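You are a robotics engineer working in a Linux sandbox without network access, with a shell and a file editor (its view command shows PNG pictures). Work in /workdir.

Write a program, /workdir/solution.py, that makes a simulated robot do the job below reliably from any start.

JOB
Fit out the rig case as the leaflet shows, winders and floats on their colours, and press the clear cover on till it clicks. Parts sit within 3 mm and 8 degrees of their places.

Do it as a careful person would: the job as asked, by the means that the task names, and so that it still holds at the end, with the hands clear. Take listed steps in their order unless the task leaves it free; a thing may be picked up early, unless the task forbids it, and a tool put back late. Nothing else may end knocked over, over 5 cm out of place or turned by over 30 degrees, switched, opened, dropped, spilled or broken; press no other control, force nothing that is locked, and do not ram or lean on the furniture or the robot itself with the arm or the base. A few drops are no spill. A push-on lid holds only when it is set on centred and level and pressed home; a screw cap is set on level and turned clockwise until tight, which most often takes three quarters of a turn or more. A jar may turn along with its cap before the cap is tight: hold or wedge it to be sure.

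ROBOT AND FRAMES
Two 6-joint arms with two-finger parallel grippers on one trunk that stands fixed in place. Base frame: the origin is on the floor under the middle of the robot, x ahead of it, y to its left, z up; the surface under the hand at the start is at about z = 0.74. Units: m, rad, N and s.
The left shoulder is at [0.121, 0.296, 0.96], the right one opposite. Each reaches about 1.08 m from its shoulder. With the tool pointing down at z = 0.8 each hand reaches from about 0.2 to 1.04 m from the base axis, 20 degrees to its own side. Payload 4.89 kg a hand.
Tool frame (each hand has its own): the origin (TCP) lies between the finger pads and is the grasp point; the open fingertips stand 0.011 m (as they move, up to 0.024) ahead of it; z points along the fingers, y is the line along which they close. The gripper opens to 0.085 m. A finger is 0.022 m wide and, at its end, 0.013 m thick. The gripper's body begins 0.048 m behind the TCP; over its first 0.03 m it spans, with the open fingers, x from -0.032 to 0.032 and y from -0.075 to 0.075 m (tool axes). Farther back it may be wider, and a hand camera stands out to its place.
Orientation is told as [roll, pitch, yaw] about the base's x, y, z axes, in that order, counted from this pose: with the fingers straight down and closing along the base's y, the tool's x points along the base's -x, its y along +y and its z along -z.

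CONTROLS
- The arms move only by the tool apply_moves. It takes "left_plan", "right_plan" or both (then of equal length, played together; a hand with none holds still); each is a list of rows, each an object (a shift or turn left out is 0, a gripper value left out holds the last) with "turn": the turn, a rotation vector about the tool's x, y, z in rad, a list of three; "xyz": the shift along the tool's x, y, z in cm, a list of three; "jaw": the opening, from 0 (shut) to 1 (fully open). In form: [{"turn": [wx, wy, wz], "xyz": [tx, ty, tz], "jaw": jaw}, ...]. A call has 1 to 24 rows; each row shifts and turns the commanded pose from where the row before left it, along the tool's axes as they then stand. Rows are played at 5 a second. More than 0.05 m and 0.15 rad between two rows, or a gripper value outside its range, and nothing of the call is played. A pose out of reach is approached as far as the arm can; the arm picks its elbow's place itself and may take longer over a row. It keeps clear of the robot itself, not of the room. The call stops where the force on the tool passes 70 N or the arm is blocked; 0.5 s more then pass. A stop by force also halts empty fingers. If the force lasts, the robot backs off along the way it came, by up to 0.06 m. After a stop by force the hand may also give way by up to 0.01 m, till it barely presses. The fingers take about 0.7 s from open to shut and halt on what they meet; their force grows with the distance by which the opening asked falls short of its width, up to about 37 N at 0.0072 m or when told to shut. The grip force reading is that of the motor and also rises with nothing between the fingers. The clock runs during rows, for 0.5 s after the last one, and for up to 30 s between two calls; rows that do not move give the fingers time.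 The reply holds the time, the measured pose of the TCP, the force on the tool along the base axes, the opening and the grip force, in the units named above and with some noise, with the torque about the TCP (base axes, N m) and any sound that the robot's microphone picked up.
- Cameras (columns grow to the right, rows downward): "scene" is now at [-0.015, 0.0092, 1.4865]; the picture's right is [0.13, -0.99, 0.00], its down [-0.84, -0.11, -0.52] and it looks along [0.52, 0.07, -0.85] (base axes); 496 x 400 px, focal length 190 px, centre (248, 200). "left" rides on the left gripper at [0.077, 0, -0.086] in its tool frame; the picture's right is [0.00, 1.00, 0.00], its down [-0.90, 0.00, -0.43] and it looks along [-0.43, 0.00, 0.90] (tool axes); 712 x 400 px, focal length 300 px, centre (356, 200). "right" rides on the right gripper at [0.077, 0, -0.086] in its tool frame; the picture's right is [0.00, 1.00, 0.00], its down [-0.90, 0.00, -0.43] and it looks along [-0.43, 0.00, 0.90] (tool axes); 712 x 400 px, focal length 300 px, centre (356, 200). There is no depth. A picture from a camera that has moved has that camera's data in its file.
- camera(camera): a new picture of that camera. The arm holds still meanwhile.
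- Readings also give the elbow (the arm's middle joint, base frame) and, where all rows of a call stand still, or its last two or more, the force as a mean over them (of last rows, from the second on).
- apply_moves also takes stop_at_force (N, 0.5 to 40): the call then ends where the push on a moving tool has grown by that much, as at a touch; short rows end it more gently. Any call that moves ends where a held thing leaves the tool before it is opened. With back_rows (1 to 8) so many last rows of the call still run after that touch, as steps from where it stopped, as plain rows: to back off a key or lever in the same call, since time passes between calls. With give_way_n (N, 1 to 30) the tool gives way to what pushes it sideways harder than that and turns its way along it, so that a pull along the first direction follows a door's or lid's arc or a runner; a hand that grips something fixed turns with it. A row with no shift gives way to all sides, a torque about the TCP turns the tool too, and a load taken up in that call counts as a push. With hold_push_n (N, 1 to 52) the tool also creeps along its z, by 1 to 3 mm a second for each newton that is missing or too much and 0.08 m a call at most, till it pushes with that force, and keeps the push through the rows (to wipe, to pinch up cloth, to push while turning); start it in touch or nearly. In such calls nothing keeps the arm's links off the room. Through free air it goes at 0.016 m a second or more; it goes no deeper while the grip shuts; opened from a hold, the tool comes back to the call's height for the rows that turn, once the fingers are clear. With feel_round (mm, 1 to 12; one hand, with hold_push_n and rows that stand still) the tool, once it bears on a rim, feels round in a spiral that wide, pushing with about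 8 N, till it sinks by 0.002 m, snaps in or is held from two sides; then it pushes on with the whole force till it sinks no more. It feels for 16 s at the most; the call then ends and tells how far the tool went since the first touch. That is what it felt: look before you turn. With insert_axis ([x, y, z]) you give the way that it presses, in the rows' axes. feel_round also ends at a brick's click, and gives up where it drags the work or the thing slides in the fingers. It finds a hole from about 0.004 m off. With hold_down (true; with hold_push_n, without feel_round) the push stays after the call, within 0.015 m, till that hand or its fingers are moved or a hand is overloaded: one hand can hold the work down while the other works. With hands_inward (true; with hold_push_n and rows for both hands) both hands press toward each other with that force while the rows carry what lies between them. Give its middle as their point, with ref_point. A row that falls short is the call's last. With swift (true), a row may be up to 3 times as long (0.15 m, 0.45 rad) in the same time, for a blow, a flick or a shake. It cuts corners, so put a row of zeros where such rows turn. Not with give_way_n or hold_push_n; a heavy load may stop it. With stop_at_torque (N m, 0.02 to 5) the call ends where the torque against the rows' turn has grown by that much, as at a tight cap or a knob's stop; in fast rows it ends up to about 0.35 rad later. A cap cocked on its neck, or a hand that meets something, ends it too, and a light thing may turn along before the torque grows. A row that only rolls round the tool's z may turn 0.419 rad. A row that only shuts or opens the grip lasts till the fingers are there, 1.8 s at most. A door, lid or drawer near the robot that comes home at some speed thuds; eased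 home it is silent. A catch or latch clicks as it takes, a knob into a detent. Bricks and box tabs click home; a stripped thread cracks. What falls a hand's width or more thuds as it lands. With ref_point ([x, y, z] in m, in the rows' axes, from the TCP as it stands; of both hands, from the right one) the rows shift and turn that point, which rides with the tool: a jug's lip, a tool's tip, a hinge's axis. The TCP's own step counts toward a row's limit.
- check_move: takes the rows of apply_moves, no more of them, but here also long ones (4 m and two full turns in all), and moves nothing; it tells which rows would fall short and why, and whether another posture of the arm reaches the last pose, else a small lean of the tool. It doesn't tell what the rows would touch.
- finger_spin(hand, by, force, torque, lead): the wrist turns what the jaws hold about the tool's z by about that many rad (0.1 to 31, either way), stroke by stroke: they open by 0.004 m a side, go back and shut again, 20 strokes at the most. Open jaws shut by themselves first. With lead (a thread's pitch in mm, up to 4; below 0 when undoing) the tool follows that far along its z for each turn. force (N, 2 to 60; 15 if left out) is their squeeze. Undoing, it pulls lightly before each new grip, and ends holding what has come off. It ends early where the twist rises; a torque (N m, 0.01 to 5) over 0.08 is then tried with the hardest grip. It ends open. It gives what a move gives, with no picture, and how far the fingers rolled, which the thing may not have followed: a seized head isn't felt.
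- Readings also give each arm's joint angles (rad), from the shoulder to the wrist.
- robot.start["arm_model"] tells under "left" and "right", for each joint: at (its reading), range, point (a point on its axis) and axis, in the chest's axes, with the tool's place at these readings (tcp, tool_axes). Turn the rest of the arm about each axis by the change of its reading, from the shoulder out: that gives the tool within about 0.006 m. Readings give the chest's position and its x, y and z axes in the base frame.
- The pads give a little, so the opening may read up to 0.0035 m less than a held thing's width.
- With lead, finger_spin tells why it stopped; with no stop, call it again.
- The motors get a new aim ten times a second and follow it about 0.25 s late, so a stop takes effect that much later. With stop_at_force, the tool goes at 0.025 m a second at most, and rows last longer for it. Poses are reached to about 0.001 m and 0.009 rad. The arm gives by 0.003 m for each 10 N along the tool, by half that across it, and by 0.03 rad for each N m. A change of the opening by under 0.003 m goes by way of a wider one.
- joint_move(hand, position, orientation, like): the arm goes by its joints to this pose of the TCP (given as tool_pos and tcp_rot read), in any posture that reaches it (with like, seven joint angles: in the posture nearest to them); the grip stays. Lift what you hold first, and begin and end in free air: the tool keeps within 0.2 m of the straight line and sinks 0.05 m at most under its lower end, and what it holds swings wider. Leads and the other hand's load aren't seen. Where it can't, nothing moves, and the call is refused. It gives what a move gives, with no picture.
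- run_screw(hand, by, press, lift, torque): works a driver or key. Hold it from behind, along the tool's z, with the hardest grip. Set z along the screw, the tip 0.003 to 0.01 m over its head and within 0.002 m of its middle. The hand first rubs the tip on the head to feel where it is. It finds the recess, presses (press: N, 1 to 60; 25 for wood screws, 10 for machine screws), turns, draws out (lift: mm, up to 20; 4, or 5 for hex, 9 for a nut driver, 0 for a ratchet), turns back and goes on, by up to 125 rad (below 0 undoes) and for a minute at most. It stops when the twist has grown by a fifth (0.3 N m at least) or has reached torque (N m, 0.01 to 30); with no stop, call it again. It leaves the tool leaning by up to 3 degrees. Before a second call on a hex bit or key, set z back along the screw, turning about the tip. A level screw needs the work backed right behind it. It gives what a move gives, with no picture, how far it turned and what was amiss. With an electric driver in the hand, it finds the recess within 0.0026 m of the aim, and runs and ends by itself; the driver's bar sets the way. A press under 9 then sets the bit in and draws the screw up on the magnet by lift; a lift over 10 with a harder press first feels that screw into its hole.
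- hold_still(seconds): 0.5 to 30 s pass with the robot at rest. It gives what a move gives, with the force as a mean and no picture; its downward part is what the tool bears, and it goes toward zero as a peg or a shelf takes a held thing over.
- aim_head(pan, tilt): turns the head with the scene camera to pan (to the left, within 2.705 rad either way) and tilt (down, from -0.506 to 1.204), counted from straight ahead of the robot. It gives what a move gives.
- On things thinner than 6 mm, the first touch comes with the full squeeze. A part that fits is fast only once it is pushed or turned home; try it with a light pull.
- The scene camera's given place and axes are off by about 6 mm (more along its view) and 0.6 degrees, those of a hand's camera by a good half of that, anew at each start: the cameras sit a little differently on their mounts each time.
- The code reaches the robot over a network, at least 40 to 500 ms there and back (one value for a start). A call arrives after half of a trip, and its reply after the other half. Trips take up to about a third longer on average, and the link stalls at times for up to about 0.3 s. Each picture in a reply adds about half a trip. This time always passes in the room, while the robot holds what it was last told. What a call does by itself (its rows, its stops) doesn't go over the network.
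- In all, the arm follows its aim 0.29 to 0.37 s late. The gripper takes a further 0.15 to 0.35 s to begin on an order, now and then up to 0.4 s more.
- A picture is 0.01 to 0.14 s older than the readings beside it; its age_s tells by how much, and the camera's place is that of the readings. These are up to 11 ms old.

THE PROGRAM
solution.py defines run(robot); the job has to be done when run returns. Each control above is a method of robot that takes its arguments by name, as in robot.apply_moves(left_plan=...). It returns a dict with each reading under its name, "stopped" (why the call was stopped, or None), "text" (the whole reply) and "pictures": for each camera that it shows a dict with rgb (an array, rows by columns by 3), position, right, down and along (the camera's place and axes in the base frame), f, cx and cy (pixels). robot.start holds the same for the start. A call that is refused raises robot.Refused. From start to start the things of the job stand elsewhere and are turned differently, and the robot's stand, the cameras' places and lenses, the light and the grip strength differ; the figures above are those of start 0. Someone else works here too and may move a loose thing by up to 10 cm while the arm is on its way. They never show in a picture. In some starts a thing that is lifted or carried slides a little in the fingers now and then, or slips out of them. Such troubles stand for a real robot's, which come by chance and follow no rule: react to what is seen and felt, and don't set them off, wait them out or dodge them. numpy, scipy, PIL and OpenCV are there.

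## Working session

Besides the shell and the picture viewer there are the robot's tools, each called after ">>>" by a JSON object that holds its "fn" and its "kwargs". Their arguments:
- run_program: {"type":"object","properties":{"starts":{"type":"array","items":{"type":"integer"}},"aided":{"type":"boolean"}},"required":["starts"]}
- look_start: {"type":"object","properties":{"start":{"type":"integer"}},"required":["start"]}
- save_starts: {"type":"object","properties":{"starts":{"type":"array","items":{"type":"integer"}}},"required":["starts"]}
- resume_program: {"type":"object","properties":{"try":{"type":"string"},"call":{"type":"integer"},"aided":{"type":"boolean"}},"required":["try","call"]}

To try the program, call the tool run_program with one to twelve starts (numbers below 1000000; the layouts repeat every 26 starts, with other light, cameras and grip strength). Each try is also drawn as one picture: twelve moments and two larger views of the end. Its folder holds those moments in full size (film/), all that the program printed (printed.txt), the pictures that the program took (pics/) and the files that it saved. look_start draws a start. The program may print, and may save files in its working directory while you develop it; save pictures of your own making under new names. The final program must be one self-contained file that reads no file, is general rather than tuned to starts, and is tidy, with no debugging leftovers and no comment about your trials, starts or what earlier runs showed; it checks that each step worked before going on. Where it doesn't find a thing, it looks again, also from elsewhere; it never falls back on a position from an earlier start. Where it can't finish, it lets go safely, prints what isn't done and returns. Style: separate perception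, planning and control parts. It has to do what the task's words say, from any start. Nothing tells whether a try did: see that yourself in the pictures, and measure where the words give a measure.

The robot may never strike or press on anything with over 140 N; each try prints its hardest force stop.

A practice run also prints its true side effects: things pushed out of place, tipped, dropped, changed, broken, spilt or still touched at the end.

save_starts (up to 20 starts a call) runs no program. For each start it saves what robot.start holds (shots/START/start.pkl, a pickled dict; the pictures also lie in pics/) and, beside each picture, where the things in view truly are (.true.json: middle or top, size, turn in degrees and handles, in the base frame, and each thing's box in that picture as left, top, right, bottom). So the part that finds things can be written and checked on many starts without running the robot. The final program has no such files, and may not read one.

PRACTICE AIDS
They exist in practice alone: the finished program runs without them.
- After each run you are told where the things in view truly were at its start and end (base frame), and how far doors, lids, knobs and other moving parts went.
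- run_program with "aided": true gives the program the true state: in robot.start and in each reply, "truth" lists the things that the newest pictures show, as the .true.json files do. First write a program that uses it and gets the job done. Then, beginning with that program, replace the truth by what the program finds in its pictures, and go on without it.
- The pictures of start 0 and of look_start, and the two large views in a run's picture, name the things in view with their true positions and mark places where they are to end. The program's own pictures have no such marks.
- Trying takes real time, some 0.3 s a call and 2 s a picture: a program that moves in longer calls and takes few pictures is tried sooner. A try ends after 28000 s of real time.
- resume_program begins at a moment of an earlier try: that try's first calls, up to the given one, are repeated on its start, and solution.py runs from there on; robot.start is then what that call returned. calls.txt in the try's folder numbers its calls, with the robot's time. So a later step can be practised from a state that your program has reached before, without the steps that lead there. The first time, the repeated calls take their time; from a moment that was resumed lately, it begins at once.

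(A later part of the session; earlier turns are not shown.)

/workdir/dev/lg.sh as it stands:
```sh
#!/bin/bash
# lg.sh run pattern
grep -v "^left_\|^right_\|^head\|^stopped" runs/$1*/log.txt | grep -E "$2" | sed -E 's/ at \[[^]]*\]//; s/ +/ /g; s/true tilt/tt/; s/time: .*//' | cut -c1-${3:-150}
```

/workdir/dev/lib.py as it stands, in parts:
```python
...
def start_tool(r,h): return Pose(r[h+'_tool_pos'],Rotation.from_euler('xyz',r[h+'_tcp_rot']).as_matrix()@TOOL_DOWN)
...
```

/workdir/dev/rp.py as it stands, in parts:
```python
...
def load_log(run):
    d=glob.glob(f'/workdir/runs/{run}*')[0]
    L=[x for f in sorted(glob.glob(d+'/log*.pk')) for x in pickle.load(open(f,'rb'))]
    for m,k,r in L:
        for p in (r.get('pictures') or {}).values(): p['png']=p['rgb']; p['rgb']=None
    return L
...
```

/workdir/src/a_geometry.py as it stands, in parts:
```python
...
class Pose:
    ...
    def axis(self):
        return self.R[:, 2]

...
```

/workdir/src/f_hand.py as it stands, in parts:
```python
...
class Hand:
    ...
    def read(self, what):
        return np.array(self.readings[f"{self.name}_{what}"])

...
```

```bash
cd /workdir && grep -v "^left_\|^right_" runs/027_start214/log.txt | awk '/\[392\] examine/,/\[428\] examine/' | cut -c1-170; cat dev/t_pics.py; cat src/e2_grasps.py
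```

```text
  [392] examine small sinker 0.69 at [455.2 203.7 767. ] tilt 0.0 yaw 3.6 | err [ 0.2 -0.3 -0. ] true tilt 0 yaw 34.0
  [392] rival medium sinker 0.42 at [452.3 203.8 767. ] tilt 0.0 yaw -7.6 | err [ 99.3 -85.2   7. ] true tilt 0 yaw -165.0
  [392] rival large sinker 0.36 at [463.8 203.9 758.6] tilt 113.2 yaw 18.3 | err [-39.2 232.9 -12.4] true tilt 0 yaw -51.0
   plan left 6.2 3.0 refused 0
  [398] confirm small sinker 0.49 at [454.9 203.7 767. ] tilt 0.0 yaw 3.1 | err [-0.1 -0.3 -0. ] true tilt 0 yaw 34.0
   width 0.0114 0.014 26.9
small sinker: the grip had the wrong width
  [411] examine small sinker 0.75 at [455.2 203.8 767. ] tilt 0.0 yaw 6.1 | err [ 0.2 -0.2 -0. ] true tilt 0 yaw 34.0
  [411] rival medium sinker 0.44 at [452.5 203.6 767. ] tilt 0.0 yaw 0.7 | err [ 99.5 -85.4   7. ] true tilt 0 yaw -165.0
  [411] rival large sinker 0.36 at [463.8 204.  758.6] tilt 112.4 yaw -13.4 | err [-39.2 233.  -12.4] true tilt 0 yaw -51.0
   plan left 8.3 3.0 refused 0
  [417] confirm small sinker 0.58 at [455.4 203.6 767. ] tilt 0.0 yaw 8.8 | err [ 0.4 -0.4 -0. ] true tilt 0 yaw 34.0
   width 0.0106 0.014 27.1
small sinker: the grip had the wrong width
  [428] examine small sinker 0.77 at [455.5 203.4 767. ] tilt 0.0 yaw -1.2 | err [ 0.5  0.4 -0. ] true tilt 0 yaw 36.0
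# t_pics.py RUN i,j,k x y z [r zoom]: crops round a point
exec(open('/workdir/dev/rp.py').read())
run=sys.argv[1]; L=load_log(run); cams=cams_of(run); p=np.array([float(a) for a in sys.argv[3:6]])
r=int(sys.argv[6]) if len(sys.argv)>6 else 70; z=int(sys.argv[7]) if len(sys.argv)>7 else 2
ims=[]
for i in map(int,sys.argv[2].split(',')):
    i=shots(L,0,i)[-1]; im=np.ascontiguousarray(crop(view_at(L,i,cams),p,r,z)).astype(np.uint8); cv2.putText(im,str(i),(2,14),0,0.5,(255,255,0)); ims.append(im)
from PIL import Image
Image.fromarray(np.hstack(ims)).save('/workdir/v/a.png')


# ---------------------------------------------------------------- planning: grips and transfers

PAD = 11 * MM
STEEPEST = np.radians(58)
CHANGE_OF_HANDS = 2.0
STROKE = 0.02
MEETING_PLACES = [(x, y, TABLE + 0.16) for x in (0.42, 0.5) for y in (0.0, -0.12, 0.12)]


class Grip:
    """A way to hold a thing: the tool's pose in the thing's frame, and the width between the pads.

    Made from the middle of the fingertips, the way the fingers point and the line they close on.
    With feel, the fingertips go up to that much deeper, down to what the thing lies on."""

    def __init__(self, tips, along, closing, width, cost=0.0, feel=0.0):
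        along = unit(along)
        self.tool = Pose(np.subtract(tips, fingertip_lead(width) * along),
                         np.column_stack([np.cross(closing, along), closing, along]))
        self.width, self.cost, self.feel = width, cost, feel


def slanted_grips(shape):
    """Grips across a round thing that also serve where its axis is level."""
    radius, half = shape.size[0] / 2, shape.size[2] / 2
    for degrees, cost in ((45, 2.0), (38, 2.5), (52, 2.5), (33, 3.0), (57, 3.0),
                          (90, 3.0), (75, 3.5), (105, 3.5), (120, 4.0)):
        sine, cosine = np.sin(np.radians(degrees)), np.cos(np.radians(degrees))
        for low, extra in ((2 * MM, 0.0), (4.5 * MM, 2.0)):
            across = min(radius - low - PAD * abs(cosine), max(PAD * cosine, 6 * MM))
            height = -2 * MM if shape.kind == "float" else low - half + PAD * sine
            if degrees >= 75:
                height = {"float": 4 * MM, "sinker": -5 * MM}.get(shape.kind, 0.0) - 6 * MM * cosine
            for side in (1, -1):
                yield Grip([across, 0, height], [sine, 0, -cosine], [0, side, 0], 2 * radius, cost + extra)


@functools.cache
def rough_grips(shape):
    """Further grips across or along a round thing, good enough to lay it elsewhere."""
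    width, length = shape.size[::2]
    widest = {"float": [5 * MM], "sinker": [4 * MM - length / 2, length / 2 - 16 * MM]}.get(shape.kind, [0.0])
    grips = []
    for depth, aside, side in itertools.product((8, 5, 2.5), (0, 4, -4, 8, -8), (1, -1)):
        cost = 3 + 12 / depth + abs(aside) / 3
        grips.append(Grip([depth * MM, aside * MM, 0], [1, 0, 0], side * UP, length, cost + 1.5))
        for slant, height in itertools.product(np.radians(np.arange(30, 181, 15)), widest):
            tips = height * UP + turn([0, -slant, 0]) @ [aside * MM, 0, -depth * MM]
            grips.append(Grip(tips, [np.sin(slant), 0, -np.cos(slant)], [0, side, 0], width, cost))
    return sorted(grips, key=lambda grip: grip.cost)


def top_grips(name):
    """Grips from above on a standing thing; on a round one they may lean a little."""
    shape = SHAPES[name]
    top, width = shape.size[2] / 2, 15.7 * MM if name == "cover" else shape.size[1]
    heights = {"divider": [top - 18 * MM, top - 12 * MM], "cover": [top - 14 * MM], "tub": [4 * MM, 7 * MM],
               "sinker": top - np.array([23, 20, 16.8]) * MM, "float": [-3 * MM, 0]}[shape.kind]
    shifts = {"long divider": (0, 20, -20, 40, -40, 70, -70), "short divider": (0, 10, -10, 18, -18)}.get(name, (0,))
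    leans = (0, 0.15, -0.15) if name == "cover" else (0, 0.2, -0.2, 0.4, -0.4)
    for (rank, height), shift, lean in itertools.product(enumerate(heights), shifts, leans):
        yield Grip([(shift + 8 * lean) * MM, 0, height + 2 * MM * abs(lean)], [np.sin(lean), 0, -np.cos(lean)],
                   [0, 1, 0], width, 1.5 * rank + abs(shift) / 15 + 2 * abs(lean))


def edge_grips(shape, pose):
    """Grips on the edges of a divider that lies at this pose: from straight above, or square to its face."""
    length, thickness, height = shape.size / MM
    sections = [(block(0, thickness, -height / 2, height / 2, shift), pose.R[:, 0], abs(shift) / 50)
                for shift in (0, 12, -12, 24, -24, 50, -50, 75, -75, 100, -100) if abs(shift) < length / 2]
    if shape.size[0] < FULL_OPENING:
        sections += [(block(length, thickness, shift - 8, shift + 8), pose.axis, abs(shift) / 10) for shift in (0, 12, -12)]
    for (corners, edge, cost), side, clear in itertools.product(sections, (1, -1), (1.2, 2.7)):
        points, edge = pose.outward(corners), unit(edge * [1, 1, 0])
        level = np.cross(UP, edge)
        sloping = unit(np.cross(pose.R[:, 1] * np.sign(pose.R[2, 1]), edge))
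        closings = [level, sloping] if angle_between(level, sloping) > 0.03 else [level]
        for closing, lean in itertools.product(closings, (0, 0.25, -0.25, 0.45, -0.45, 0.7, -0.7)):
            up, middle = np.cross(edge, closing), points.mean(0)
            tips = middle + (((points - middle) @ up).min() + clear * MM) * up
            tips += PAD * np.sign(lean) * (np.cos(lean) * edge + np.sin(lean) * up)
            along = np.sin(lean) * edge - np.cos(lean) * up
            yield Grip(pose.inward(tips), along @ pose.R, side * closing @ pose.R, np.ptp(points @ closing),
                       cost + clear + 10 * abs(lean), feel=6 * MM)


@functools.cache
def grips_of(name):
    shape = SHAPES[name]
    grips = list(slanted_grips(shape)) if shape.round else []
    if shape.kind == "winder":
        grips += [Grip([-height * MM, 0, 0], [1, 0, 0], UP, shape.size[2], cost)
                  for height, cost in ((5, 0), (10, 1.5), (14, 3))]
    else:
        grips += top_grips(name)
    return sorted(grips, key=lambda grip: grip.cost)


def likenesses(shape):
    """The turns that leave a thing looking the same."""
    count = 24 if shape.round else 2
    turns = list(yawed(np.arange(count) * 2 * np.pi / count))
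    if shape.kind in ("winder", "divider"):
        turns += [axes @ turn([np.pi, 0, 0]) for axes in turns]
    return [Pose(R=axes) for axes in turns]


def plumbed(shape, pose):
    """The same pose of a round thing, with its x pointing as far down as it can."""
    if not shape.round or abs(pose.axis[2]) > 0.995:
        return pose
    across = unit(np.cross(UP, pose.axis))
    return Pose(pose.p, np.column_stack([np.cross(across, pose.axis), across, pose.axis]))


def hands_clear(tool, width, other, other_width):
    """Whether two hands at these poses, opened round things of these widths, stay clear of each other."""
    points = other.inward(tool.outward(hand_surface(round(width / MM) + 18)))[:, None]
    boxes = np.vstack([finger_boxes(other_width + 18 * MM), HAND_BODY])
    return not ((points > boxes[:, 0] - 3 * MM) & (points < boxes[:, 1] + 3 * MM)).all(2).any()


def meeting_axes(giving, taking, side):
    """How to turn a thing so that two tools' axes, given in its frame, lean alike, the second from this side."""
    down, across = unit(giving + taking), unit(giving - taking)
    return np.column_stack([-UP, [0, side, 0], [side, 0, 0]]) @ np.array([down, across, np.cross(down, across)])


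class Stance:
    """Where the tool stands to take or leave a thing, and how far the fingers open there."""

    def __init__(self, thing, tool, opening, joints, cost):
        self.thing, self.tool, self.opening, self.joints, self.cost = thing, tool, opening, joints, cost


class Transfer:
    """One hand's way of taking a thing and leaving it elsewhere, or else back at home.

    Where it is left to the other hand, that hand's transfer follows."""

    def __init__(self, hand, grip, take, leave, home=None, follows=None):
        self.hand, self.grip, self.take, self.leave = hand, grip, take, leave
        self.home, self.follows = home or take, follows
        self.cost = grip.cost + take.cost + leave.cost + 0.1 * abs(take.joints[5] - leave.joints[5])


class Planner:
    """Plans how the hands can move one thing among all the others."""

    TAKE_GAPS, LEAVE_GAPS = (9, 6, 4, 2.5), (4, 2.5, 1.5)

    def __init__(self, arms, scene, name, without=()):
        self.arms, self.scene, self.name, self.shape = arms, scene, name, SHAPES[name]
        self.terrain = Terrain(obstacles(scene, [name, *without]))
        self.refused = []

    def doubt(self, hand, tool):
        """The cost of being like poses that the robot has found out of reach."""
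        alike = [other for name, other in self.refused if name == hand
                 and np.linalg.norm(other.p - tool.p) < 0.02 and angle_between(other.axis, tool.axis) < 0.15]
        return sum(np.inf if angle_between(other.R[:, 0], tool.R[:, 0]) < 0.4 else 2.0 for other in alike)

    def stances(self, hand, grip, poses, gaps):
        """The free and reachable stances for this grip with the thing like any of these poses, best first."""
        things = [plumbed(self.shape, pose) @ likeness for pose in poses for likeness in likenesses(self.shape)]
        return self.stances_at(hand, grip, things, gaps)

    def stances_at(self, hand, grip, things, gaps):
        arm, terrain, width = self.arms[hand], self.terrain, round(grip.width / MM)
        pairs = [(thing, thing @ grip.tool) for thing in things]
        pairs = [(thing, tool) for thing, tool in pairs if -tool.axis[2] > np.cos(STEEPEST)
                 and abs(tool.R[2, 1]) < 0.8 and terrain.room(tool.outward(hand_surface(width)))]
        if not pairs:
            return []
        joints, room = arm.inverse([tool for _, tool in pairs] + [tool.shifted(0.09 * UP) for _, tool in pairs])
        joints, slack = joints[:len(pairs)], np.minimum(*np.split(room, 2))
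        found = []
        for (thing, tool), q, free, clear in zip(pairs, joints, slack, terrain.clears_wrist(arm.forward(joints)[2])):
            if free < 0.04 or not clear:
                continue
            rooms = [(terrain.room(tool.outward(hand_surface(round(width + 2 * gap)))), gap) for gap in gaps]
            cost, gap = min((4 / margin + 6 / gap if margin else np.inf, gap) for margin, gap in rooms)
            cost += 3 * angle_between(tool.axis, -UP) + 10 * max(0, 0.3 - free) + 0.15 * abs(q[5]) + self.doubt(hand, tool)
            if np.isfinite(cost):
                found.append(Stance(thing, tool, min(grip.width + 2 * gap * MM, FULL_OPENING), q, cost))
        return sorted(found, key=lambda stance: stance.cost)

    def transfer(self, start, goals, grips=None):
        """The best way to bring the thing from one pose to any of the goals, or None."""
        best, least = None, np.inf
        for grip in grips or grips_of(self.name):
            for rank, hand in enumerate(self.arms):
                if grip.cost + CHANGE_OF_HANDS * rank + 3.5 > least:
                    break
                takes = self.stances(hand, grip, [start], self.TAKE_GAPS)
                leaves = self.stances(hand, grip, goals, self.LEAVE_GAPS) if takes else []
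                for take, leave in itertools.product(takes[:8], leaves[:8]):
                    transfer = Transfer(hand, grip, take, leave)
                    if transfer.cost + CHANGE_OF_HANDS * rank < least:
                        best, least = transfer, transfer.cost + CHANGE_OF_HANDS * rank
        return best

    def grips_at(self, pose):
        lies = self.shape.kind == "divider" and abs(pose.R[2, 1]) > 0.7
        return grips_of(self.name) + (list(edge_grips(self.shape, pose)) if lies else [])

    def handover(self, start, seat):
        """A way for one hand to take a divider and pass it to the other, which brings it to the seat; or None."""
        def options(pose, gaps):
            return [(grip.cost + stance.cost, hand, grip, stance) for hand in self.arms for grip in self.grips_at(pose)
                    for stance in self.stances(hand, grip, [pose], gaps)[:1]]

        pairs = itertools.product(options(start, self.TAKE_GAPS), options(seat, self.LEAVE_GAPS))
        for (_, giver, first, take), (_, taker, second, leave) in sorted(pairs, key=lambda pair: pair[0][0] + pair[1][0]):
            for likeness in likenesses(self.shape) if giver != taker else []:
                taking = likeness @ second.tool
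                if not (0.7 < angle_between(first.tool.axis, taking.axis) < 1.7
                        and hands_clear(first.tool, first.width, taking, second.width)):
                    continue
                axes = meeting_axes(first.tool.axis, taking.axis, np.sign(self.arms[taker].foot[1]))
                meetings = [Pose(place, axes) for place in MEETING_PLACES
                            if self.terrain.room(Pose(place, axes).outward(self.shape.points))]
                for give in self.stances_at(giver, first, meetings, (6,)):
                    for receive in self.stances_at(taker, second, [give.thing @ likeness], (9,)):
                        homes = self.stances(taker, second, [self.scene.board @ Pose(HOLDERS[self.name])], self.LEAVE_GAPS)
                        return Transfer(giver, first, take, give,
                                        follows=Transfer(taker, second, receive, leave, (homes + [leave])[0]))
        return None

    def free_spots(self, near):
        """Points on the flat of the board or table with room all round, the handiest first."""
        scene = self.scene
        grid = floor_grid(*WORK_AREA, 0, 0.01).reshape(-1, 3)
        grid = grid[scene.inland(grid) > 0.03]
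        grid = grid[[not scene.in_case(point) for point in grid]]
        grid[:, 2] = self.terrain.level(self.terrain.heights, grid)
        radii = np.arange(3, 60, 3) * MM
        rings = self.terrain.level(self.terrain.heights, grid[:, None, None] + np.multiply.outer(radii, circle(72)))
        steps = rings - grid[:, None, None, 2]
        blocked = (steps > MM).any(2) | ((steps < -MM).any(2) & (radii < self.shape.size[0] / 2 + 8 * MM))
        room = np.where(blocked.any(1), radii[blocked.argmax(1)], radii[-1])
        cost = np.linalg.norm((grid - near)[:, :2], axis=1) - 8 * room
        usable = (grid[:, 2] < BOARD_TOP + MM) & (room > self.shape.size[0] / 2 + 10 * MM)
        spots = []
        for spot in grid[usable][np.argsort(cost[usable])]:
            if all(np.linalg.norm(spot - other) > 0.05 for other in spots):
                spots.append(spot)
        return spots

    def standing_at(self, spot):
        axes = upright(self.shape)
        yaws = np.arange(8) * np.pi / 8 if self.shape.kind == "winder" else [0.0]
        return [Pose(spot + self.shape.depth(axes) * UP, yawed(yaw) @ axes) for yaw in yaws]

    def lying_at(self, spot):
        """Poses on this spot in which the thing lies so that it can be stood up there."""
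        attitudes = [np.eye(3)] if self.shape.kind == "winder" else lying(6, 2 * np.pi)
        poses = [Pose(spot + self.shape.depth(axes) * UP, axes) for axes in attitudes]
        return [pose for pose in poses if self.transfer(pose, self.standing_at(spot))]

    def free_grips(self, start, grips):
        """Those of the grips by which a hand can take the thing from this pose."""
        return (grip for grip in grips if any(self.stances(hand, grip, [start], self.TAKE_GAPS) for hand in self.arms))

    def can_take(self, start):
        rough = rough_grips(self.shape) if self.shape.round else []
        return any(self.free_grips(start, self.grips_at(start) + rough))

    def stopover(self, start, seat, shunned=None):
        """A way to stand the thing, or else to lay it, on a free spot on the way to its seat; or None."""
        spots = [spot for spot in self.free_spots((start.p + seat.p) / 2)[:12]
                 if (shunned is None or np.linalg.norm(spot - shunned) > 0.1)
                 and self.transfer(self.standing_at(spot)[0], [seat])]
        for grips in (grips_of(self.name), rough_grips(self.shape)):
            grips = list(itertools.islice(self.free_grips(start, grips), 40))
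            for poses_at in (self.standing_at, self.lying_at) if grips else ():
                ways = filter(None, (self.transfer(start, poses_at(spot), grips) for spot in spots))
                found = [(way.cost + 0.5 * rank, way) for rank, way in enumerate(itertools.islice(ways, 3))]
                if found:
                    return min(found, key=lambda pair: pair[0])[1]
        return None

    def drag(self, start):
        """A way to roll or slide a lying thing off what hems it in, under the shut fingertips; or None."""
        terrain, points = self.terrain, start.outward(self.shape.points)
        low, high = points[:, 2].min(), points[:, 2].max()
        if high - low > self.shape.size.min() + 9 * MM:
            return None
        gaps, ways = terrain.gaps(low + 4 * MM), []
        for way in circle(16):
            room = [min(terrain.cells(gaps, points + share * STROKE * way).min(), 25) for share in (0, 0.5, 1, 1.5)]
            ahead = start.p + STROKE * way[None]
            if (min(room[1:3]) > room[0] - 1 and np.mean(room[1:]) > room[0] + 2 and self.scene.inland(ahead)[0] > -0.032
                    and terrain.level(terrain.heights, ahead)[0] > low - 4 * MM):
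                ways.append((-np.mean(room[1:]), way))
        top, grip = points[points[:, 2] > high - 0.7 * MM].mean(0), Grip(np.zeros(3), -UP, [0, 1, 0], 0.0)
        for (_, way), behind, hand in itertools.product(sorted(ways, key=lambda pair: pair[0]), (4 * MM, 0, -4 * MM), self.arms):
            things = [Pose(top - behind * way, axes) for axes in yawed(np.arange(12) * np.pi / 6)]
            for take in self.stances_at(hand, grip, things, (0.4,)):
                for leave in self.stances_at(hand, grip, [take.thing.shifted(STROKE * way)], (0.4,)):
                    return Transfer(hand, grip, take, leave)
        return None
```

```bash
cd /workdir && cat src/b1_models.py src/b2_shapes.py src/b3_places.py; cat > dev/t_tool.py <<'E'
# t_tool.py RUN a b hand name
exec(open('/workdir/dev/rp.py').read())
run=sys.argv[1]; L=load_log(run); h=sys.argv[4]; name=sys.argv[5]
for i in range(int(sys.argv[2]),int(sys.argv[3])+1):
    m,k,r=L[i]
    if h+'_tool_pos' not in r: print(i,m); continue
    t=start_tool(r,h); T=[x for x in r.get('truth',[]) if name in x['name']]
    print(i,m,(t.p*1000).round(1),'z',t.axis.round(2),'y',t.R[:,1].round(2),r[h+'_gripper_width'],r[h+'_force'],(r['stopped'] or '')[:20],[(x['centre'],x['tilt']) for x in T])
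E
python3 dev/t_tool.py 027_start214 396 406 left "small sinker"; python3 dev/t_pics.py 027_start214 390,392,398,411,417 0.455 0.2037 0.767 50 3
```

```text
# ---------------------------------------------------------------- shapes of the things

TABLE = 0.74
FULL_OPENING = 0.085

# The case, in mm from its middle on the table. Rings are x, y, top and outer radius.
CUPS = np.array([[-93.1, -38, 21.5, 11.15], [-56, -38, 21.5, 13.15], [-15, -38, 21.5, 15.15]])
POSTS = np.array([[50, -38, 19.5, 8.1], [92, -38, 19.5, 8.1]])
TUB_RING = np.array([87, 36, 17.5, 25.2])
RINGS = np.vstack([CUPS, POSTS, TUB_RING])
POCKETS = np.array([[-97.0 + 34 * k, 36] for k in range(5)])
POCKET_SIDE = (11.5, 20.0, 22.4)
RIM = (119.8, 71.9, 22.7)


def circle(count):
    angles = np.arange(count) * 2 * np.pi / count
    return np.stack([np.cos(angles), np.sin(angles), np.zeros(count)], 1)


def case_edges():
    """Points on the outer top edges of the case's walls, with their outward directions."""
    points, outward = [], []
    for x, y, top, radius in RINGS:
        rays = circle(int(3 * radius) + 8)
        points.append([x, y, top] + radius * rays)
        outward.append(rays)

    def straight(middle, direction, half, spacing):
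        along = np.cross(UP, direction)
        points.append(middle + np.outer(np.arange(-half, half + 0.01, spacing), along))
        outward.append(np.tile(direction, (len(points[-1]), 1)))

    for sign in (-1.0, 1.0):
        straight([sign * RIM[0], 0, RIM[2]], [sign, 0, 0], 65, 5)
        straight([0, sign * RIM[1], RIM[2]], [0, sign, 0], 115, 5)
        for x, y in POCKETS:
            straight([x + sign * POCKET_SIDE[0], y, POCKET_SIDE[2]], [sign, 0, 0], 16, 4)
    return np.vstack(points) * MM, np.vstack(outward)


def in_walls(points):
    """Whether any of these points of the case's frame lies within one of its walls."""
    flat, height = points[:, None, :2] / MM, points[:, 2:] / MM
    across, along = np.moveaxis(np.abs(flat - POCKETS), 2, 0)
    walls = (((np.abs(flat) - RIM[:2]).max(2), RIM[2]),
             (np.where(along < POCKET_SIDE[1], across - POCKET_SIDE[0], 1), POCKET_SIDE[2]),
             (np.linalg.norm(flat - RINGS[:, :2], axis=2) - RINGS[:, 3], RINGS[:, 2]))
    return any(((-2.5 < beyond) & (beyond < 0) & (height < top - 1)).any() for beyond, top in walls)


def box_corners(low, high):
    return np.array(list(itertools.product(*zip(low, high))), float)


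def fingertip_lead(opening):
    """How far the fingertips stand ahead of the TCP at this opening."""
    sine = (opening / 2 - 5.2 * MM) / (57.15 * MM)
    return 24.4 * MM - 57.15 * MM * (1 - np.sqrt(1 - sine ** 2))


def finger_boxes(opening):
    """Boxes (low and high corner, tool frame) round both fingers and their links."""
    pad, tip = opening / 2 / MM, fingertip_lead(opening) / MM
    boxes = [((-11, pad, tip - 6), (11, pad + 10, tip)),
             ((-11, pad, tip - 42), (11, pad + 13, tip - 6)),
             ((-18, max(pad - 6, 0), tip - 58), (18, pad + 33, tip - 40)),
             ((-19, 0, -100), (19, max(pad + 33, 66), tip - 54))]
    mirrored = [((a[0], -b[1], a[2]), (b[0], -a[1], b[2])) for a, b in boxes]
    return np.array(boxes + mirrored) * MM


def lathe(profile):
    """Points on the rings of a profile of (radius, height) in mm."""
    return np.vstack([radius * circle(40) + [0, 0, height] for radius, height in profile]) * MM


def block(length, width, low, high, x=0.0, y=0.0):
    return box_corners((x - length / 2, y - width / 2, low), (x + length / 2, y + width / 2, high)) * MM


def ring(radius, top, x, y):
    return lathe([(radius, 0), (radius, top)]) + [x * MM, y * MM, 0]


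def pocket(x, y, floor):
    return [block(23, 40, 0, floor + 18, x, y), block(17, 54, 0, floor + 12, x, y)]


class Shape:
    """A thing's form round its middle: convex pieces, each with the paints that it shows.

    Round things have their axis along z, long ones their length along x."""

    def __init__(self, kind, size, pieces):
        self.kind, self.pieces = kind, pieces
        self.size = np.array(size) * MM
        self.points = np.vstack([points for points, _ in pieces])
        self.reach = np.linalg.norm(self.points, axis=1).max()
        self.round = kind in ("winder", "tub", "sinker", "float")

    def depth(self, axes):
        """How far it reaches below its middle when turned like this."""
        return -(self.points @ axes[2]).min()


def winder(colour):
    profile = [(25.2, -8), (26, -7.2), (26, 7.2), (25.2, 8)]
    return Shape("winder", (52, 52, 16), [(lathe(profile), (colour, "line"))])


def sinker(diameter):
    radius, half = diameter / 2, 11 + diameter / 2
    profile = [(radius - 1, -half), (radius, 1 - half), (radius, half - 14), (2.5, half - 5)]
    return Shape("sinker", (diameter, diameter, 2 * half), [(lathe(profile), ("lead",))])


def bobber(colour):
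    body = [(3, -13), (9, -7.5), (12.4, 1), (12.4, 9), (9, 17.5), (3, 22)]
    return Shape("float", (25, 25, 54), [(lathe(body), (colour,)),
                                         (lathe([(2.5, -27), (2.5, -13)]), ("black",)),
                                         (lathe([(1.5, 22), (1.5, 27)]), ("black",))])


def cover():
    bar = np.vstack([block(88.5, 12, 30.5, 40.5), block(85.5, 15, 30.5, 40.5), block(85.5, 12, 29, 42)])
    posts = [block(10, 13, 16, 29, x) for x in (-38.5, 38.5)]
    return Shape("cover", (247, 151, 84), [(piece, ("black",)) for piece in (bar, *posts)])


def divider(length):
    return Shape("divider", (length, 4, 42), [(block(length, 4, -21, 21), ("white", "pale"))])


SHAPES = {
    "long divider": divider(231),
    "short divider": divider(65),
    **{f"{colour} winder": winder(colour) for colour in ("red", "orange", "yellow", "green", "blue")},
    "tub": Shape("tub", (42, 42, 34), [(lathe([(21, 10), (21, 17)]), ("blue",)),
                                       (lathe([(20, -17), (20, 10)]), ("white", "pale"))]),
    "small sinker": sinker(14),
    "medium sinker": sinker(18),
    "large sinker": sinker(22),
    "orange float": bobber("orange"),
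    "white float": bobber("white"),
    "cover": cover(),
}
BOARD = Shape("board", (340, 280, 9), [(block(340, 280, 0, 9), ("wood",))])
BOARD_TOP = TABLE + 9 * MM
HOLDERS = {"long divider": (0.0, 0.02, 0.03), "short divider": (-0.07, -0.105, 0.03)}
LEAFLET_WIDTH, LEAFLET_DEPTH, LEAFLET_HEIGHT = 0.42, 0.19, 0.265

BOARD_BODIES = ([BOARD.points] + [body for x in (-110, -55, 0, 55, 110) for body in pocket(x, 95, 9)]
                + [ring(8.5, 24, x, -40) for x in (-65, 130)]
                + [ring(radius, 17.5, x, -40) for x, radius in ((-130, 13.5), (0, 11.5), (65, 15.5))]
                + [block(10, 14, 0, 26, x, y) for x, y in ((-97, -105), (-43, -105), (-98, 20), (98, 20))])
CASE_FLOOR = 5
CASE_BLOCK = block(247, 151, 0, 23)
CASE_BODIES = ([block(247, 151, 0, CASE_FLOOR)]
               + [block(6.5, 151, 0, 23, x=x) for x in (-120.2, 120.2)]
               + [block(247, 6.5, 0, 23, y=y) for y in (-72.2, 72.2)]
               + [block(8, 11, 0, 23, x=x) for x in (-113, 113)]
               + [block(11, 8, 0, 23, 18, y) for y in (-65, -7)]
               + [body for x, y in POCKETS for body in pocket(x, y, CASE_FLOOR)]
               + [ring(radius, top, x, y) for x, y, top, radius in RINGS])
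COVER_BLOCK = block(247, 151, -42, 20)
COVER_LEDGE = 12
WINDER_COLOURS = ("red", "orange", "yellow", "green", "blue")
FLOAT_COLOURS = ("orange", "white")
SINKERS = ("small sinker", "medium sinker", "large sinker")

# How far each kind goes down into its holder, and how far short of the bottom the fingers must leave it.
SEAT_DEPTH = {"divider": 17.7 * MM, "winder": 17.4 * MM, "tub": 12.5 * MM, "sinker": 16.5 * MM,
              "float": 14.5 * MM, "cover": 10.7 * MM}
SHORT_FALL = {"small sinker": 7.5 * MM, "medium sinker": 3.5 * MM}


def upright(shape):
    """The axes of a thing that stands as it does in the case."""
    return turn([0, np.pi / 2, 0]) if shape.kind == "winder" else np.eye(3)


def bulk(name):
    """Points round all of a thing, also where it is clear."""
    return np.vstack([COVER_BLOCK, SHAPES[name].points]) if name == "cover" else SHAPES[name].points


def seats(pocket_colours, post_colours):
    """Each thing's place in the case, given the colours of the pockets and posts in their order."""
    spots = {"long divider": (0, 0), "short divider": (18, -35.5), "tub": TUB_RING[:2], "cover": (0, 0),
             **dict(zip(SINKERS, CUPS[:, :2])),
             **{f"{colour} winder": spot for colour, spot in zip(pocket_colours, POCKETS)},
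             **{f"{colour} float": spot for colour, spot in zip(post_colours, POSTS[:, :2])}}
    places = {}
    for name, spot in spots.items():
        shape = SHAPES[name]
        axes = yawed(np.pi / 2) if name == "short divider" else upright(shape)
        height = shape.size[2] / 2 + COVER_LEDGE * MM if name == "cover" else shape.depth(axes) + CASE_FLOOR * MM
        places[name] = Pose([*np.multiply(spot, MM), height], axes)
    return places
396 check_move
397 apply_moves [455.1 204.6 856.2] z [ 0.  0. -1.] y [0.2  0.98 0.  ] 0.0326 [0.5, 0.8, 0.1]  [([0.455, 0.204, 0.767], 0)]
398 camera
399 apply_moves [454.7 205.1 815.9] z [ 0.  0. -1.] y [0.2  0.98 0.  ] 0.0326 [0.4, -0.2, 0.6]  [([0.455, 0.204, 0.767], 0)]
400 apply_moves [455.4 202.8 815.9] z [ 0.  0. -1.] y [0.2  0.98 0.  ] 0.0326 [0.8, -0.5, -0.6]  [([0.455, 0.204, 0.767], 0)]
401 apply_moves [455.6 204.  816. ] z [ 0.  0. -1.] y [0.2  0.98 0.  ] 0.0326 [0.4, -0.4, 0.4]  [([0.455, 0.204, 0.767], 0)]
402 apply_moves [455.1 204.  792.7] z [ 0.  0. -1.] y [0.2  0.98 0.  ] 0.0326 [-0.5, -0.3, 0.7]  [([0.455, 0.204, 0.767], 0)]
403 apply_moves [455.5 203.7 795.3] z [ 0. -0. -1.] y [0.2  0.98 0.  ] 0.0114 [0.9, 1.0, 6.7]  [([0.455, 0.204, 0.767], 0)]
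404 apply_moves [456.2 203.6 796.4] z [ 0. -0. -1.] y [0.2  0.98 0.  ] 0.0322 [-0.2, 0.6, 0.3]  [([0.455, 0.204, 0.767], 0)]
405 apply_moves [455.8 204.5 855.4] z [ 0. -0. -1.] y [0.2  0.98 0.  ] 0.0322 [-0.1, 0.4, -0.6]  [([0.455, 0.204, 0.767], 0)]
406 check_move
```

View /workdir/v/a.png

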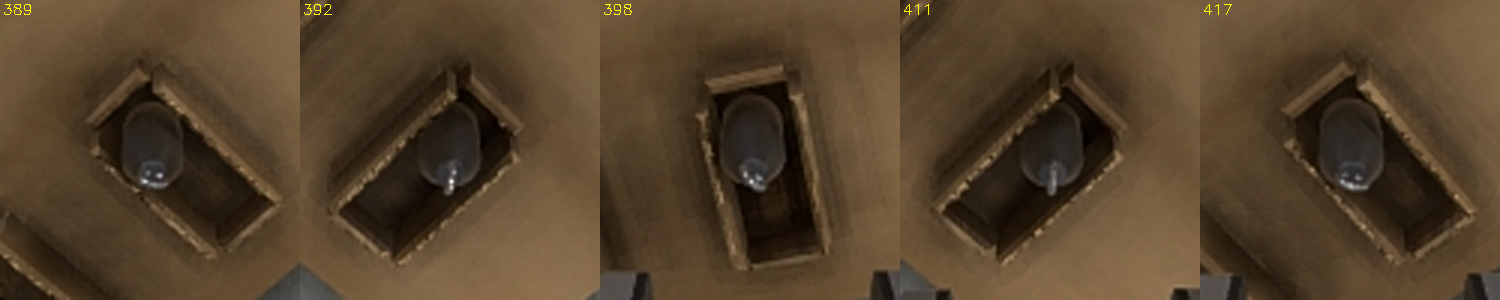

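```bash
cd /workdir && for r in 022_start136 024_start136 026_start6; do echo $r; dev/lg.sh $r "small sinker|width 0.0(09|1[0-4])|plan" 130 | grep -A3 "examine small" | grep -v rival| head -8; grep -E "width .* 0.014 " runs/$r/log.txt; done; echo; grep -v "^left_\|^right_" runs/027_start214/log.txt | awk '/examine white float/{f=1} f' | grep -v "^  \[[0-9]*\] case\|rival" | cut -c1-150 | head -60
```

```text
022_start136
 [353] examine small sinker 0.71 tilt 0.0 yaw -4.3 | err [-0.3 -0. 0. ] tt 0 yaw 34.0
small sinker: the fingers can't get at it
 plan left 4.0 0.0 refused 0
--
 [496] examine small sinker 0.70 tilt 0.0 yaw -21.5 | err [-0.4 -0.3 0. ] tt 0 yaw 34.0
small sinker: the fingers can't get at it
 [512] examine small sinker 0.71 tilt 0.0 yaw -6.7 | err [-0.1 -0.2 0. ] tt 0 yaw 34.0
small sinker: the fingers can't get at it
024_start136
 [330] examine small sinker 0.71 tilt 0.0 yaw -8.9 | err [ 0. -0.1 0. ] tt 0 yaw 34.0
 plan left 6.2 3.0 refused 0
 [336] confirm small sinker 0.60 tilt 0.0 yaw -21.5 | err [ 0.4 -0.1 0. ] tt 0 yaw 34.0
 width 0.014 0.014 29.8
   width 0.014 0.014 29.8
026_start6

  [665] examine white float 0.53 at [200.1 182.4 767. ] tilt 0.0 yaw 11.7 | err [ 1.1 -0.6  0. ] true tilt 0 yaw -171.0
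   plan left 8.2 0.4 refused 0
  [672] confirm white float 0.51 at [199.9 182.4 767. ] tilt 0.0 yaw 12.0 | err [ 0.9 -0.6  0. ] true tilt 0 yaw -171.0
   width 0.0248 0.025 26.8
  [676] gripped white float 0.00 at [199.7 181.4 767. ] tilt 0.0 yaw -18.3 | err [ 0.7 -0.6  0. ] true tilt 0 yaw -170.0
  [681] held white float 0.00 at [ 246.3 -361.9  857. ] tilt 0.4 yaw 30.1 | err [ 0.3  0.1 -0. ] true tilt 0 yaw -122.0
  [684] held white float 0.00 at [ 244.5 -362.4  791.8] tilt 0.2 yaw 30.2 | err [-10.5  -5.4   3.8] true tilt 15 yaw -115.0
   thread False [0. 0. 0.] [ 0.63 -0.6  17.6 ] [ 0.1 -0.1  0.6]
   thread False [0. 0. 0.] [ 1.03  0.4  17.8 ] [ 0.  -0.5  0.8]
   thread False [0. 0. 0.] [-0.97 -0.2  17.6 ] [-0.6 -0.2  1.1]
   thread False [-0.31 -1.16  0.  ] [ 0.14 -0.24 17.7 ] [-0.3  0.   0. ]
   thread False [ 1.16 -0.31  0.  ] [-0.13  0.71 17.5 ] [-0.2 -0.4  0.3]
   thread False [0.31 1.16 0.  ] [ 0.52 -0.66 17.7 ] [1.  0.  0.4]
   thread False [-1.16  0.31  0.  ] [ 0.59 -0.21 17.7 ] [-0.3 -0.1  0.8]
   thread False [ 1.15 -1.99  0.  ] [-0.02 -0.21 17.5 ] [-0.6 -1.1  0.8]
   thread False [-1.15  1.99  0.  ] [ 0.89  0.01 17.5 ] [-0.9 -0.3  0.9]
   thread False [1.99 1.15 0.  ] [ 0.54 -0.45 17.4 ] [ 0.3 -0.1  0.4]
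   thread False [-1.99 -1.15  0.  ] [-0.78 -0.25 15.7 ] [ 0.6 -0.8  0.3]
   thread False [-0.59 -2.22  0.  ] [ 0.63 -0.08 17.7 ] [1.2 0.4 1.1]
   thread False [0.59 2.22 0.  ] [-0.56  0.68 17.4 ] [ 0.1 -0.7  0.9]
   thread False [ 2.22 -0.59  0.  ] [ 0.51  0.49 17.5 ] [-0.2  0.6  0.2]
   thread False [-2.22  0.59  0.  ] [ 1.16  0.31 17.6 ] [-1.2 -0.3  0.2]
   thread False [0. 0. 0.] [-1.53  0.11  5.7 ] [0.2 0.2 0.3]
   thread False [0. 0. 0.] [0.07 0.01 5.7 ] [ 0.1 -0.8  0.5]
white float: it doesn't go into its place
  [773] examine white float 0.37 at [184.9 143.1 752.4] tilt 90.0 yaw -53.1 | err [-0.1  1.1  0.4] true tilt 90 yaw 62.0
  [779] examine white float 0.42 at [184.9 143.  752.4] tilt 90.0 yaw -13.4 | err [-0.1  1.   0.4] true tilt 90 yaw 62.0
  [788] sighted white float 0.51 at [184.8 143.1 752.4] tilt 90.0 yaw -49.4 | err [-0.2  1.1  0.4] true tilt 90 yaw 62.0
  [794] examine white float 0.42 at [185.  143.3 752.4] tilt 90.0 yaw -24.9 | err [-0.   1.3  0.4] true tilt 90 yaw 62.0
  [794] sighted white float 0.15 at [233.3 317.5 752.4] tilt 90.0 yaw -10.0 | err [ 48.3 175.5   0.4] true tilt 90 yaw 62.0
  [794] sighted white float 0.14 at [232.1 315.9 752.4] tilt 90.0 yaw -33.1 | err [ 47.1 173.9   0.4] true tilt 90 yaw 62.0
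  [812] sighted white float 0.44 at [184.3 142.9 752.4] tilt 90.0 yaw -31.3 | err [-0.7  0.9  0.4] true tilt 90 yaw 62.0
  [818] examine white float 0.42 at [185.1 143.1 752.4] tilt 90.0 yaw -32.2 | err [0.1 1.1 0.4] true tilt 90 yaw 62.0
  [818] sighted white float 0.30 at [671.4 -72.2 767. ] tilt 0.0 yaw -3.5 | err [ 486.4 -214.2   15. ] true tilt 90 yaw 62.0
  [818] sighted white float 0.30 at [676.7 -64.1 752.4] tilt 90.0 yaw -94.8 | err [ 491.7 -206.1    0.4] true tilt 90 yaw 62.0
  [838] sighted white float 0.24 at [174.6   1.7 752.4] tilt 90.0 yaw 99.9 | err [ -10.4 -140.3    0.4] true tilt 90 yaw 62.0
  [838] sighted white float 0.21 at [ 174.5 -559.8  752.4] tilt 90.0 yaw -91.8 | err [ -10.5 -701.8    0.4] true tilt 90 yaw 62.0
  [838] sighted white float 0.20 at [ 173.2 -543.   752.4] tilt 90.0 yaw -81.0 | err [ -11.8 -685.     0.4] true tilt 90 yaw 62.0
  [853] sighted white float 0.16 at [ 255.  -347.5  768.8] tilt 118.5 yaw 41.4 | err [  70.  -489.5   16.8] true tilt 90 yaw 62.0
  [853] sighted white float 0.13 at [ 233.2 -320.7  757.4] tilt 90.0 yaw -111.3 | err [  48.2 -462.7    5.4] true tilt 90 yaw 62.0
  [853] sighted white float 0.13 at [ 290.  -186.3  772. ] tilt 0.0 yaw 13.4 | err [ 105.  -328.3   20. ] true tilt 90 yaw 62.0
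white float: it can't be found
  [863] seated? long divider 0.59 at [ 304.4 -283.   766. ] tilt 0.0 yaw -104.7 | err [-0.6  0.   0. ] true tilt 0 yaw -105.0
  [863] seated? short divider 0.76 at [ 266.4 -291.   766. ] tilt 0.0 yaw -14.8 | err [ 0.4 -0.   0. ] true tilt 0 yaw -15.0
  [863] seated? red winder 0.59 at [ 363.8 -198.2  771. ] tilt 90.0 yaw 78.0 | err [-0.2 -0.2 -0. ] true tilt 0 yaw -105.0
  [863] seated? orange winder 0.77 at [ 355.6 -231.1  771. ] tilt 90.0 yaw 175.6 | err [-0.4 -0.1  0. ] true tilt 0 yaw -105.0
  [863] seated? yellow winder 0.80 at [ 347.5 -263.9  771. ] tilt 90.0 yaw -107.8 | err [0.5 0.1 0. ] true tilt 176 yaw -105.0
  [863] seated? green winder 0.77 at [ 338.5 -296.9  771. ] tilt 90.0 yaw 94.9 | err [-0.5  0.1  0. ] true tilt 0 yaw -105.0
  [863] seated? blue winder 0.80 at [ 328.6 -329.6  771. ] tilt 90.0 yaw 103.5 | err [-0.4  0.4  0. ] true tilt 0 yaw -105.0
  [863] seated? tub 0.75 at [ 317.4 -377.2  762. ] tilt 0.0 yaw -96.6 | err [ 0.4 -1.2 -0. ] true tilt 0 yaw 18.0
   eye medium sinker [True, True, True]
   eye large sinker [True, True, True]
  [863] seated? orange float 0.68 at [ 254.3 -321.5  772. ] tilt 0.0 yaw -102.3 | err [-0.7  0.5  0. ] true tilt 0 yaw 90.0
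  [869] examine small sinker 0.70 at [457.9 204.9 766.9] tilt 6.5 yaw 3.5 | err [-0.1 -0.1 -0.1] true tilt 0 yaw 34.0
small sinker: the fingers can't get at it
  [887] sighted white float 0.38 at [183.9 142.9 752.4] tilt 90.0 yaw 164.6 | err [-1.1  0.9  0.4] true tilt 90 yaw 62.0
  [896] examine white float 0.56 at [184.8 143.  752.4] tilt 90.0 yaw -14.4 | err [-0.2  1.   0.4] true tilt 90 yaw 62.0
   plan right 12.1 2.0 refused 2
   plan right 13.5 3.0 refused 1
   plan left 11.8 2.0 refused 2
```

```bash
cd /workdir && cat dev/t_slide.py; echo ----; cat dev/t_held.py; echo ----; grep -n "examine small" runs/024_start136/log.txt; python3 dev/t_tool.py 024_start136 335 342 left "small sinker"
```

```text
import re,sys,glob,numpy as np
for f in sorted(glob.glob(f'/workdir/runs/{sys.argv[1]}*/log.txt')):
    g=None;n=0;out=[]
    for l in open(f):
        m=re.match(r'\s+\[(\d+)\] (gripped|held|left) (.*?) 0.00 at.*tilt ([\d.]+) yaw ([-\d.]+) \| err \[(.*?)\] true tilt (\d+) yaw ([-\d.]+)',l)
        if not m: continue
        e=np.array(m[6].split(),float)
        if m[2]=='gripped': g=e;n+=1;first=True
        elif m[2]=='held' and g is not None:
            if abs(np.linalg.norm(e[:2])-np.linalg.norm(g[:2]))>1.3 or abs(e[2]-g[2])>1.3 or ('winder' not in m[3] and abs(float(m[4])-float(m[7]))>2.5): out.append(f'[{m[1]}] {m[3]} {g}->{e} tilt {m[4]}/{m[7]}')
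    print(f.split('/')[-2],n,'lifts'); [print('   ',o) for o in out]
----
exec(open('/workdir/dev/rp.py').read())
ims=[];lab=[]
for run in ('016_start53','016_start67','016_start69'):
    N,S=pickle.load(open(f'/tmp/notes_{run}.pk','rb')); L=load_log(run); C=cams_of(run); last=None
    for i,what,name,p,R,t in N:
        if what=='gripped': last=name
        if what=='held' and last==name:
            last=None; v=view_at(L,i,C); pose=Pose(p,R); sh=SHAPES[name]
            true=(np.array(t['centre'])-p)@v.tool.axis*1000
            sl=np.arange(-4,24.1,1.0); sights=[(v,v.clear)]
            sc=[rate(sights,sh,fit_shape(sights,sh,pose.shifted(s*MM*v.tool.axis),np.full(6,1e12),(1.2,)))[0] for s in sl]
            k=int(np.argmax(sc)); print(run[-2:],i,name,'true %.1f'%true,'est',sl[k],'score %.2f'%sc[k],'at0 %.2f'%max(sc[3:6]))
            if run[-2:]=='67' or name in('white float',): ims.append(drawfit(v,name,pose,pose.outward(sh.pieces[0][0].mean(0)),r=100,z=1)); lab.append(name)
ds.mont(ims,6,'v/a.png',labels=lab)
----
120:  [330] examine small sinker 0.71 at [456.  203.9 767. ] tilt 0.0 yaw -8.9 | err [ 0.  -0.1  0. ] true tilt 0 yaw 34.0
335 apply_moves [456.7 203.4 855.7] z [ 0.  0. -1.] y [0.16 0.99 0.  ] 0.032 [0.8, 0.3, 0.1]  [([0.456, 0.204, 0.767], 0)]
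336 camera
337 apply_moves [456.3 204.4 817.2] z [ 0.  0. -1.] y [0.15 0.99 0.  ] 0.032 [0.2, 1.3, 0.1]  [([0.456, 0.204, 0.767], 0)]
338 apply_moves [456.4 204.1 792.1] z [ 0.  0. -1.] y [0.16 0.99 0.  ] 0.032 [-0.4, 0.9, 0.4]  [([0.456, 0.204, 0.767], 0)]
339 apply_moves [456.4 204.1 792.2] z [ 0.  0. -1.] y [0.16 0.99 0.  ] 0.014 [0.9, 0.7, 0.6]  [([0.456, 0.204, 0.767], 0)]
340 apply_moves [456.7 203.8 875.6] z [ 0.  0. -1.] y [0.16 0.99 0.  ] 0.014 [0.4, 0.7, 0.0]  [([0.456, 0.204, 0.85], 0)]
341 check_move
342 apply_moves [ 293.4 -185.6  875. ] z [ 0. -0. -1.] y [0.87 0.5  0.  ] 0.014 [0.4, 0.1, 0.8]  [([0.293, -0.186, 0.85], 0)]
```

```bash
cd /workdir && python3 - <<'E'
import glob,re,numpy as np
tot=0
for d in sorted(glob.glob('runs/02[0-7]*')):
    if '025' in d: continue
    try: L=open(d+'/log.txt').read().split('\n')
    except: continue
    base=None; last=None
    for i,l in enumerate(L):
        m=re.match(r'\s+\[(\d+)\] (gripped|held) (.*) 0.00 at \[(.*)\] tilt (\S+) yaw (\S+) \| err \[(.*)\] true tilt (\S+) yaw (\S+)',l)
        if not m: continue
        e=np.array(m[7].split(),float)
        if m[2]=='gripped': tot+=1; last=None; continue
        nxt=[x for x in L[i+1:i+3] if '] held' in x]
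        if nxt: continue
        if np.linalg.norm(e)>2.5:
            after=[]
            for x in L[i+1:i+40]:
                if 'examine' in x or 'seated?' in x or ' eye' in x: break
                after.append(x)
            th=[x for x in after if 'thread' in x]
            msg=[x for x in L[i+1:i+len(after)+4] if x and not x.startswith(' ')]
            print(d[5:],m[1],m[3],e,'tilt',m[5],m[8],'thr',len(th),msg[:1])
print(tot)
E
```

```text
020_start29 404 long divider [-0.6  9.6 -0.7] tilt 0.2 0 thr 15 ["long divider: it doesn't go into its place"]
020_start29 493 long divider [-0.7  1.   4.9] tilt 0.1 0 thr 6 ["short divider: the fingers can't get at it"]
020_start33 224 long divider [-0.3 -0.7  4.9] tilt 0.1 0 thr 5 []
020_start92 398 long divider [ 1.4 -8.6 -0.8] tilt 0.0 0 thr 5 ["short divider: the fingers can't get at it"]
021_start111 180 short divider [0.4 0.2 4. ] tilt 0.1 4 thr 5 []
021_start129 120 short divider [-0.2  0.3  4. ] tilt 0.2 0 thr 5 []
021_start129 248 red winder [ 0.3 -0.2  6.1] tilt 90.0 61 thr 2 []
022_start133 173 red winder [0.2 0.1 2.9] tilt 90.2 0 thr 1 []
022_start133 229 yellow winder [0.4 0.7 5.2] tilt 89.9 0 thr 2 []
022_start139 134 short divider [-0.5  0.4  2.7] tilt 0.3 0 thr 2 []
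022_start139 166 red winder [-0.6  0.2  3.6] tilt 89.7 1 thr 2 []
022_start139 478 large sinker [0.3 0.  3.9] tilt 0.3 0 thr 2 []
022_start148 520 cover [0.5 0.3 5.8] tilt 0.2 0 thr 2 ['The rig case is fitted out and closed.']
022_start150 92 long divider [ 0.4 -0.4  5.5] tilt 0.1 0 thr 5 []
022_start150 145 short divider [-0.5  0.1  3.1] tilt 0.1 4 thr 8 []
022_start150 296 green winder [ 0.7  1.1 17.1] tilt 90.0 2 thr 26 ["green winder: it doesn't go into its place"]
022_start150 468 blue winder [-0.  -0.1  6.2] tilt 90.1 0 thr 2 []
022_start150 564 medium sinker [ 0.1 -0.   5. ] tilt 0.4 1 thr 1 []
023_start171 306 blue winder [-1.7  0.8  6.8] tilt 89.9 18 thr 3 []
023_start173 198 short divider [ 0.2 -0.3  3.9] tilt 0.3 0 thr 5 []
023_start173 249 red winder [0.3 0.2 6.4] tilt 90.2 1 thr 2 []
023_start173 605 medium sinker [ 0.1 -0.3 -3.4] tilt 0.3 5 thr 2 []
023_start175 153 red winder [0.5 0.4 7.8] tilt 90.1 1 thr 2 []
023_start177 499 white float [ 0.2 -0.   2.6] tilt 0.1 1 thr 1 []
023_start179 185 orange winder [0.1 0.5 2.6] tilt 90.1 1 thr 2 []
023_start179 310 blue winder [ 0.6 -0.2  4.4] tilt 90.1 0 thr 2 []
023_start179 403 medium sinker [-0.6 -0.4 -3.7] tilt 0.3 3 thr 1 []
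023_start181 382 medium sinker [-0.5 -0.  -2.6] tilt 0.3 2 thr 1 []
024_start136 135 short divider [0.1 0.2 2.7] tilt 0.2 0 thr 1 []
024_start136 248 green winder [0.2 0.5 6.5] tilt 90.0 1 thr 2 []
024_start136 465 white float [0.9 0.8 2.2] tilt 0.1 3 thr 7 []
024_start173 171 red winder [-0.6 -0.3  6.7] tilt 90.0 0 thr 2 []
024_start173 495 medium sinker [ 0.4  0.5 -2.9] tilt 0.2 4 thr 3 ["medium sinker: it isn't in its place"]
024_start179 121 long divider [-0.2  0.2  4.5] tilt 0.3 0 thr 5 []
024_start179 261 yellow winder [ 0.3 -0.4 10.9] tilt 90.1 1 thr 2 []
027_start208 368 medium sinker [-0.4  0.  -2.8] tilt 0.1 1 thr 1 []
027_start211 115 long divider [ 0.4 -0.6  7.1] tilt 0.2 4 thr 6 []
027_start212 346 blue winder [-2.2  0.6  7.2] tilt 90.1 16 thr 3 []
027_start213 183 red winder [0.2 0.1 4.8] tilt 90.0 15 thr 2 []
027_start213 272 green winder [-0.   0.3  8.6] tilt 89.8 1 thr 2 []
027_start213 532 white float [0.6 1.1 3.5] tilt 0.0 2 thr 6 []
027_start213 618 cover [0.1 0.  6.2] tilt 0.2 0 thr 4 ['The rig case is fitted out and closed.']
027_start214 135 short divider [-0.   0.4  5.3] tilt 0.1 1 thr 5 []
027_start214 684 white float [-10.5  -5.4   3.8] tilt 0.2 15 thr 17 ["white float: it doesn't go into its place"]
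027_start215 154 red winder [0.5 0.1 7.1] tilt 90.0 1 thr 2 []
027_start215 218 yellow winder [0.2 0.6 7.8] tilt 90.1 0 thr 2 []
027_start215 494 cover [ 0.  -0.2  4. ] tilt 0.2 0 thr 2 ['The rig case is fitted out and closed.']
027_start216 188 orange winder [-1.1 -0.3  5.2] tilt 90.0 1 thr 2 []
027_start216 227 yellow winder [0.2 0.3 5.6] tilt 90.2 1 thr 2 []
027_start217 171 red winder [-0.6  0.3  5.8] tilt 89.9 0 thr 2 []
027_start217 206 orange winder [-0.5 -0.1  6.2] tilt 90.3 0 thr 2 []
027_start217 316 blue winder [-0.9 -0.2  5.9] tilt 90.0 1 thr 2 []
848
```

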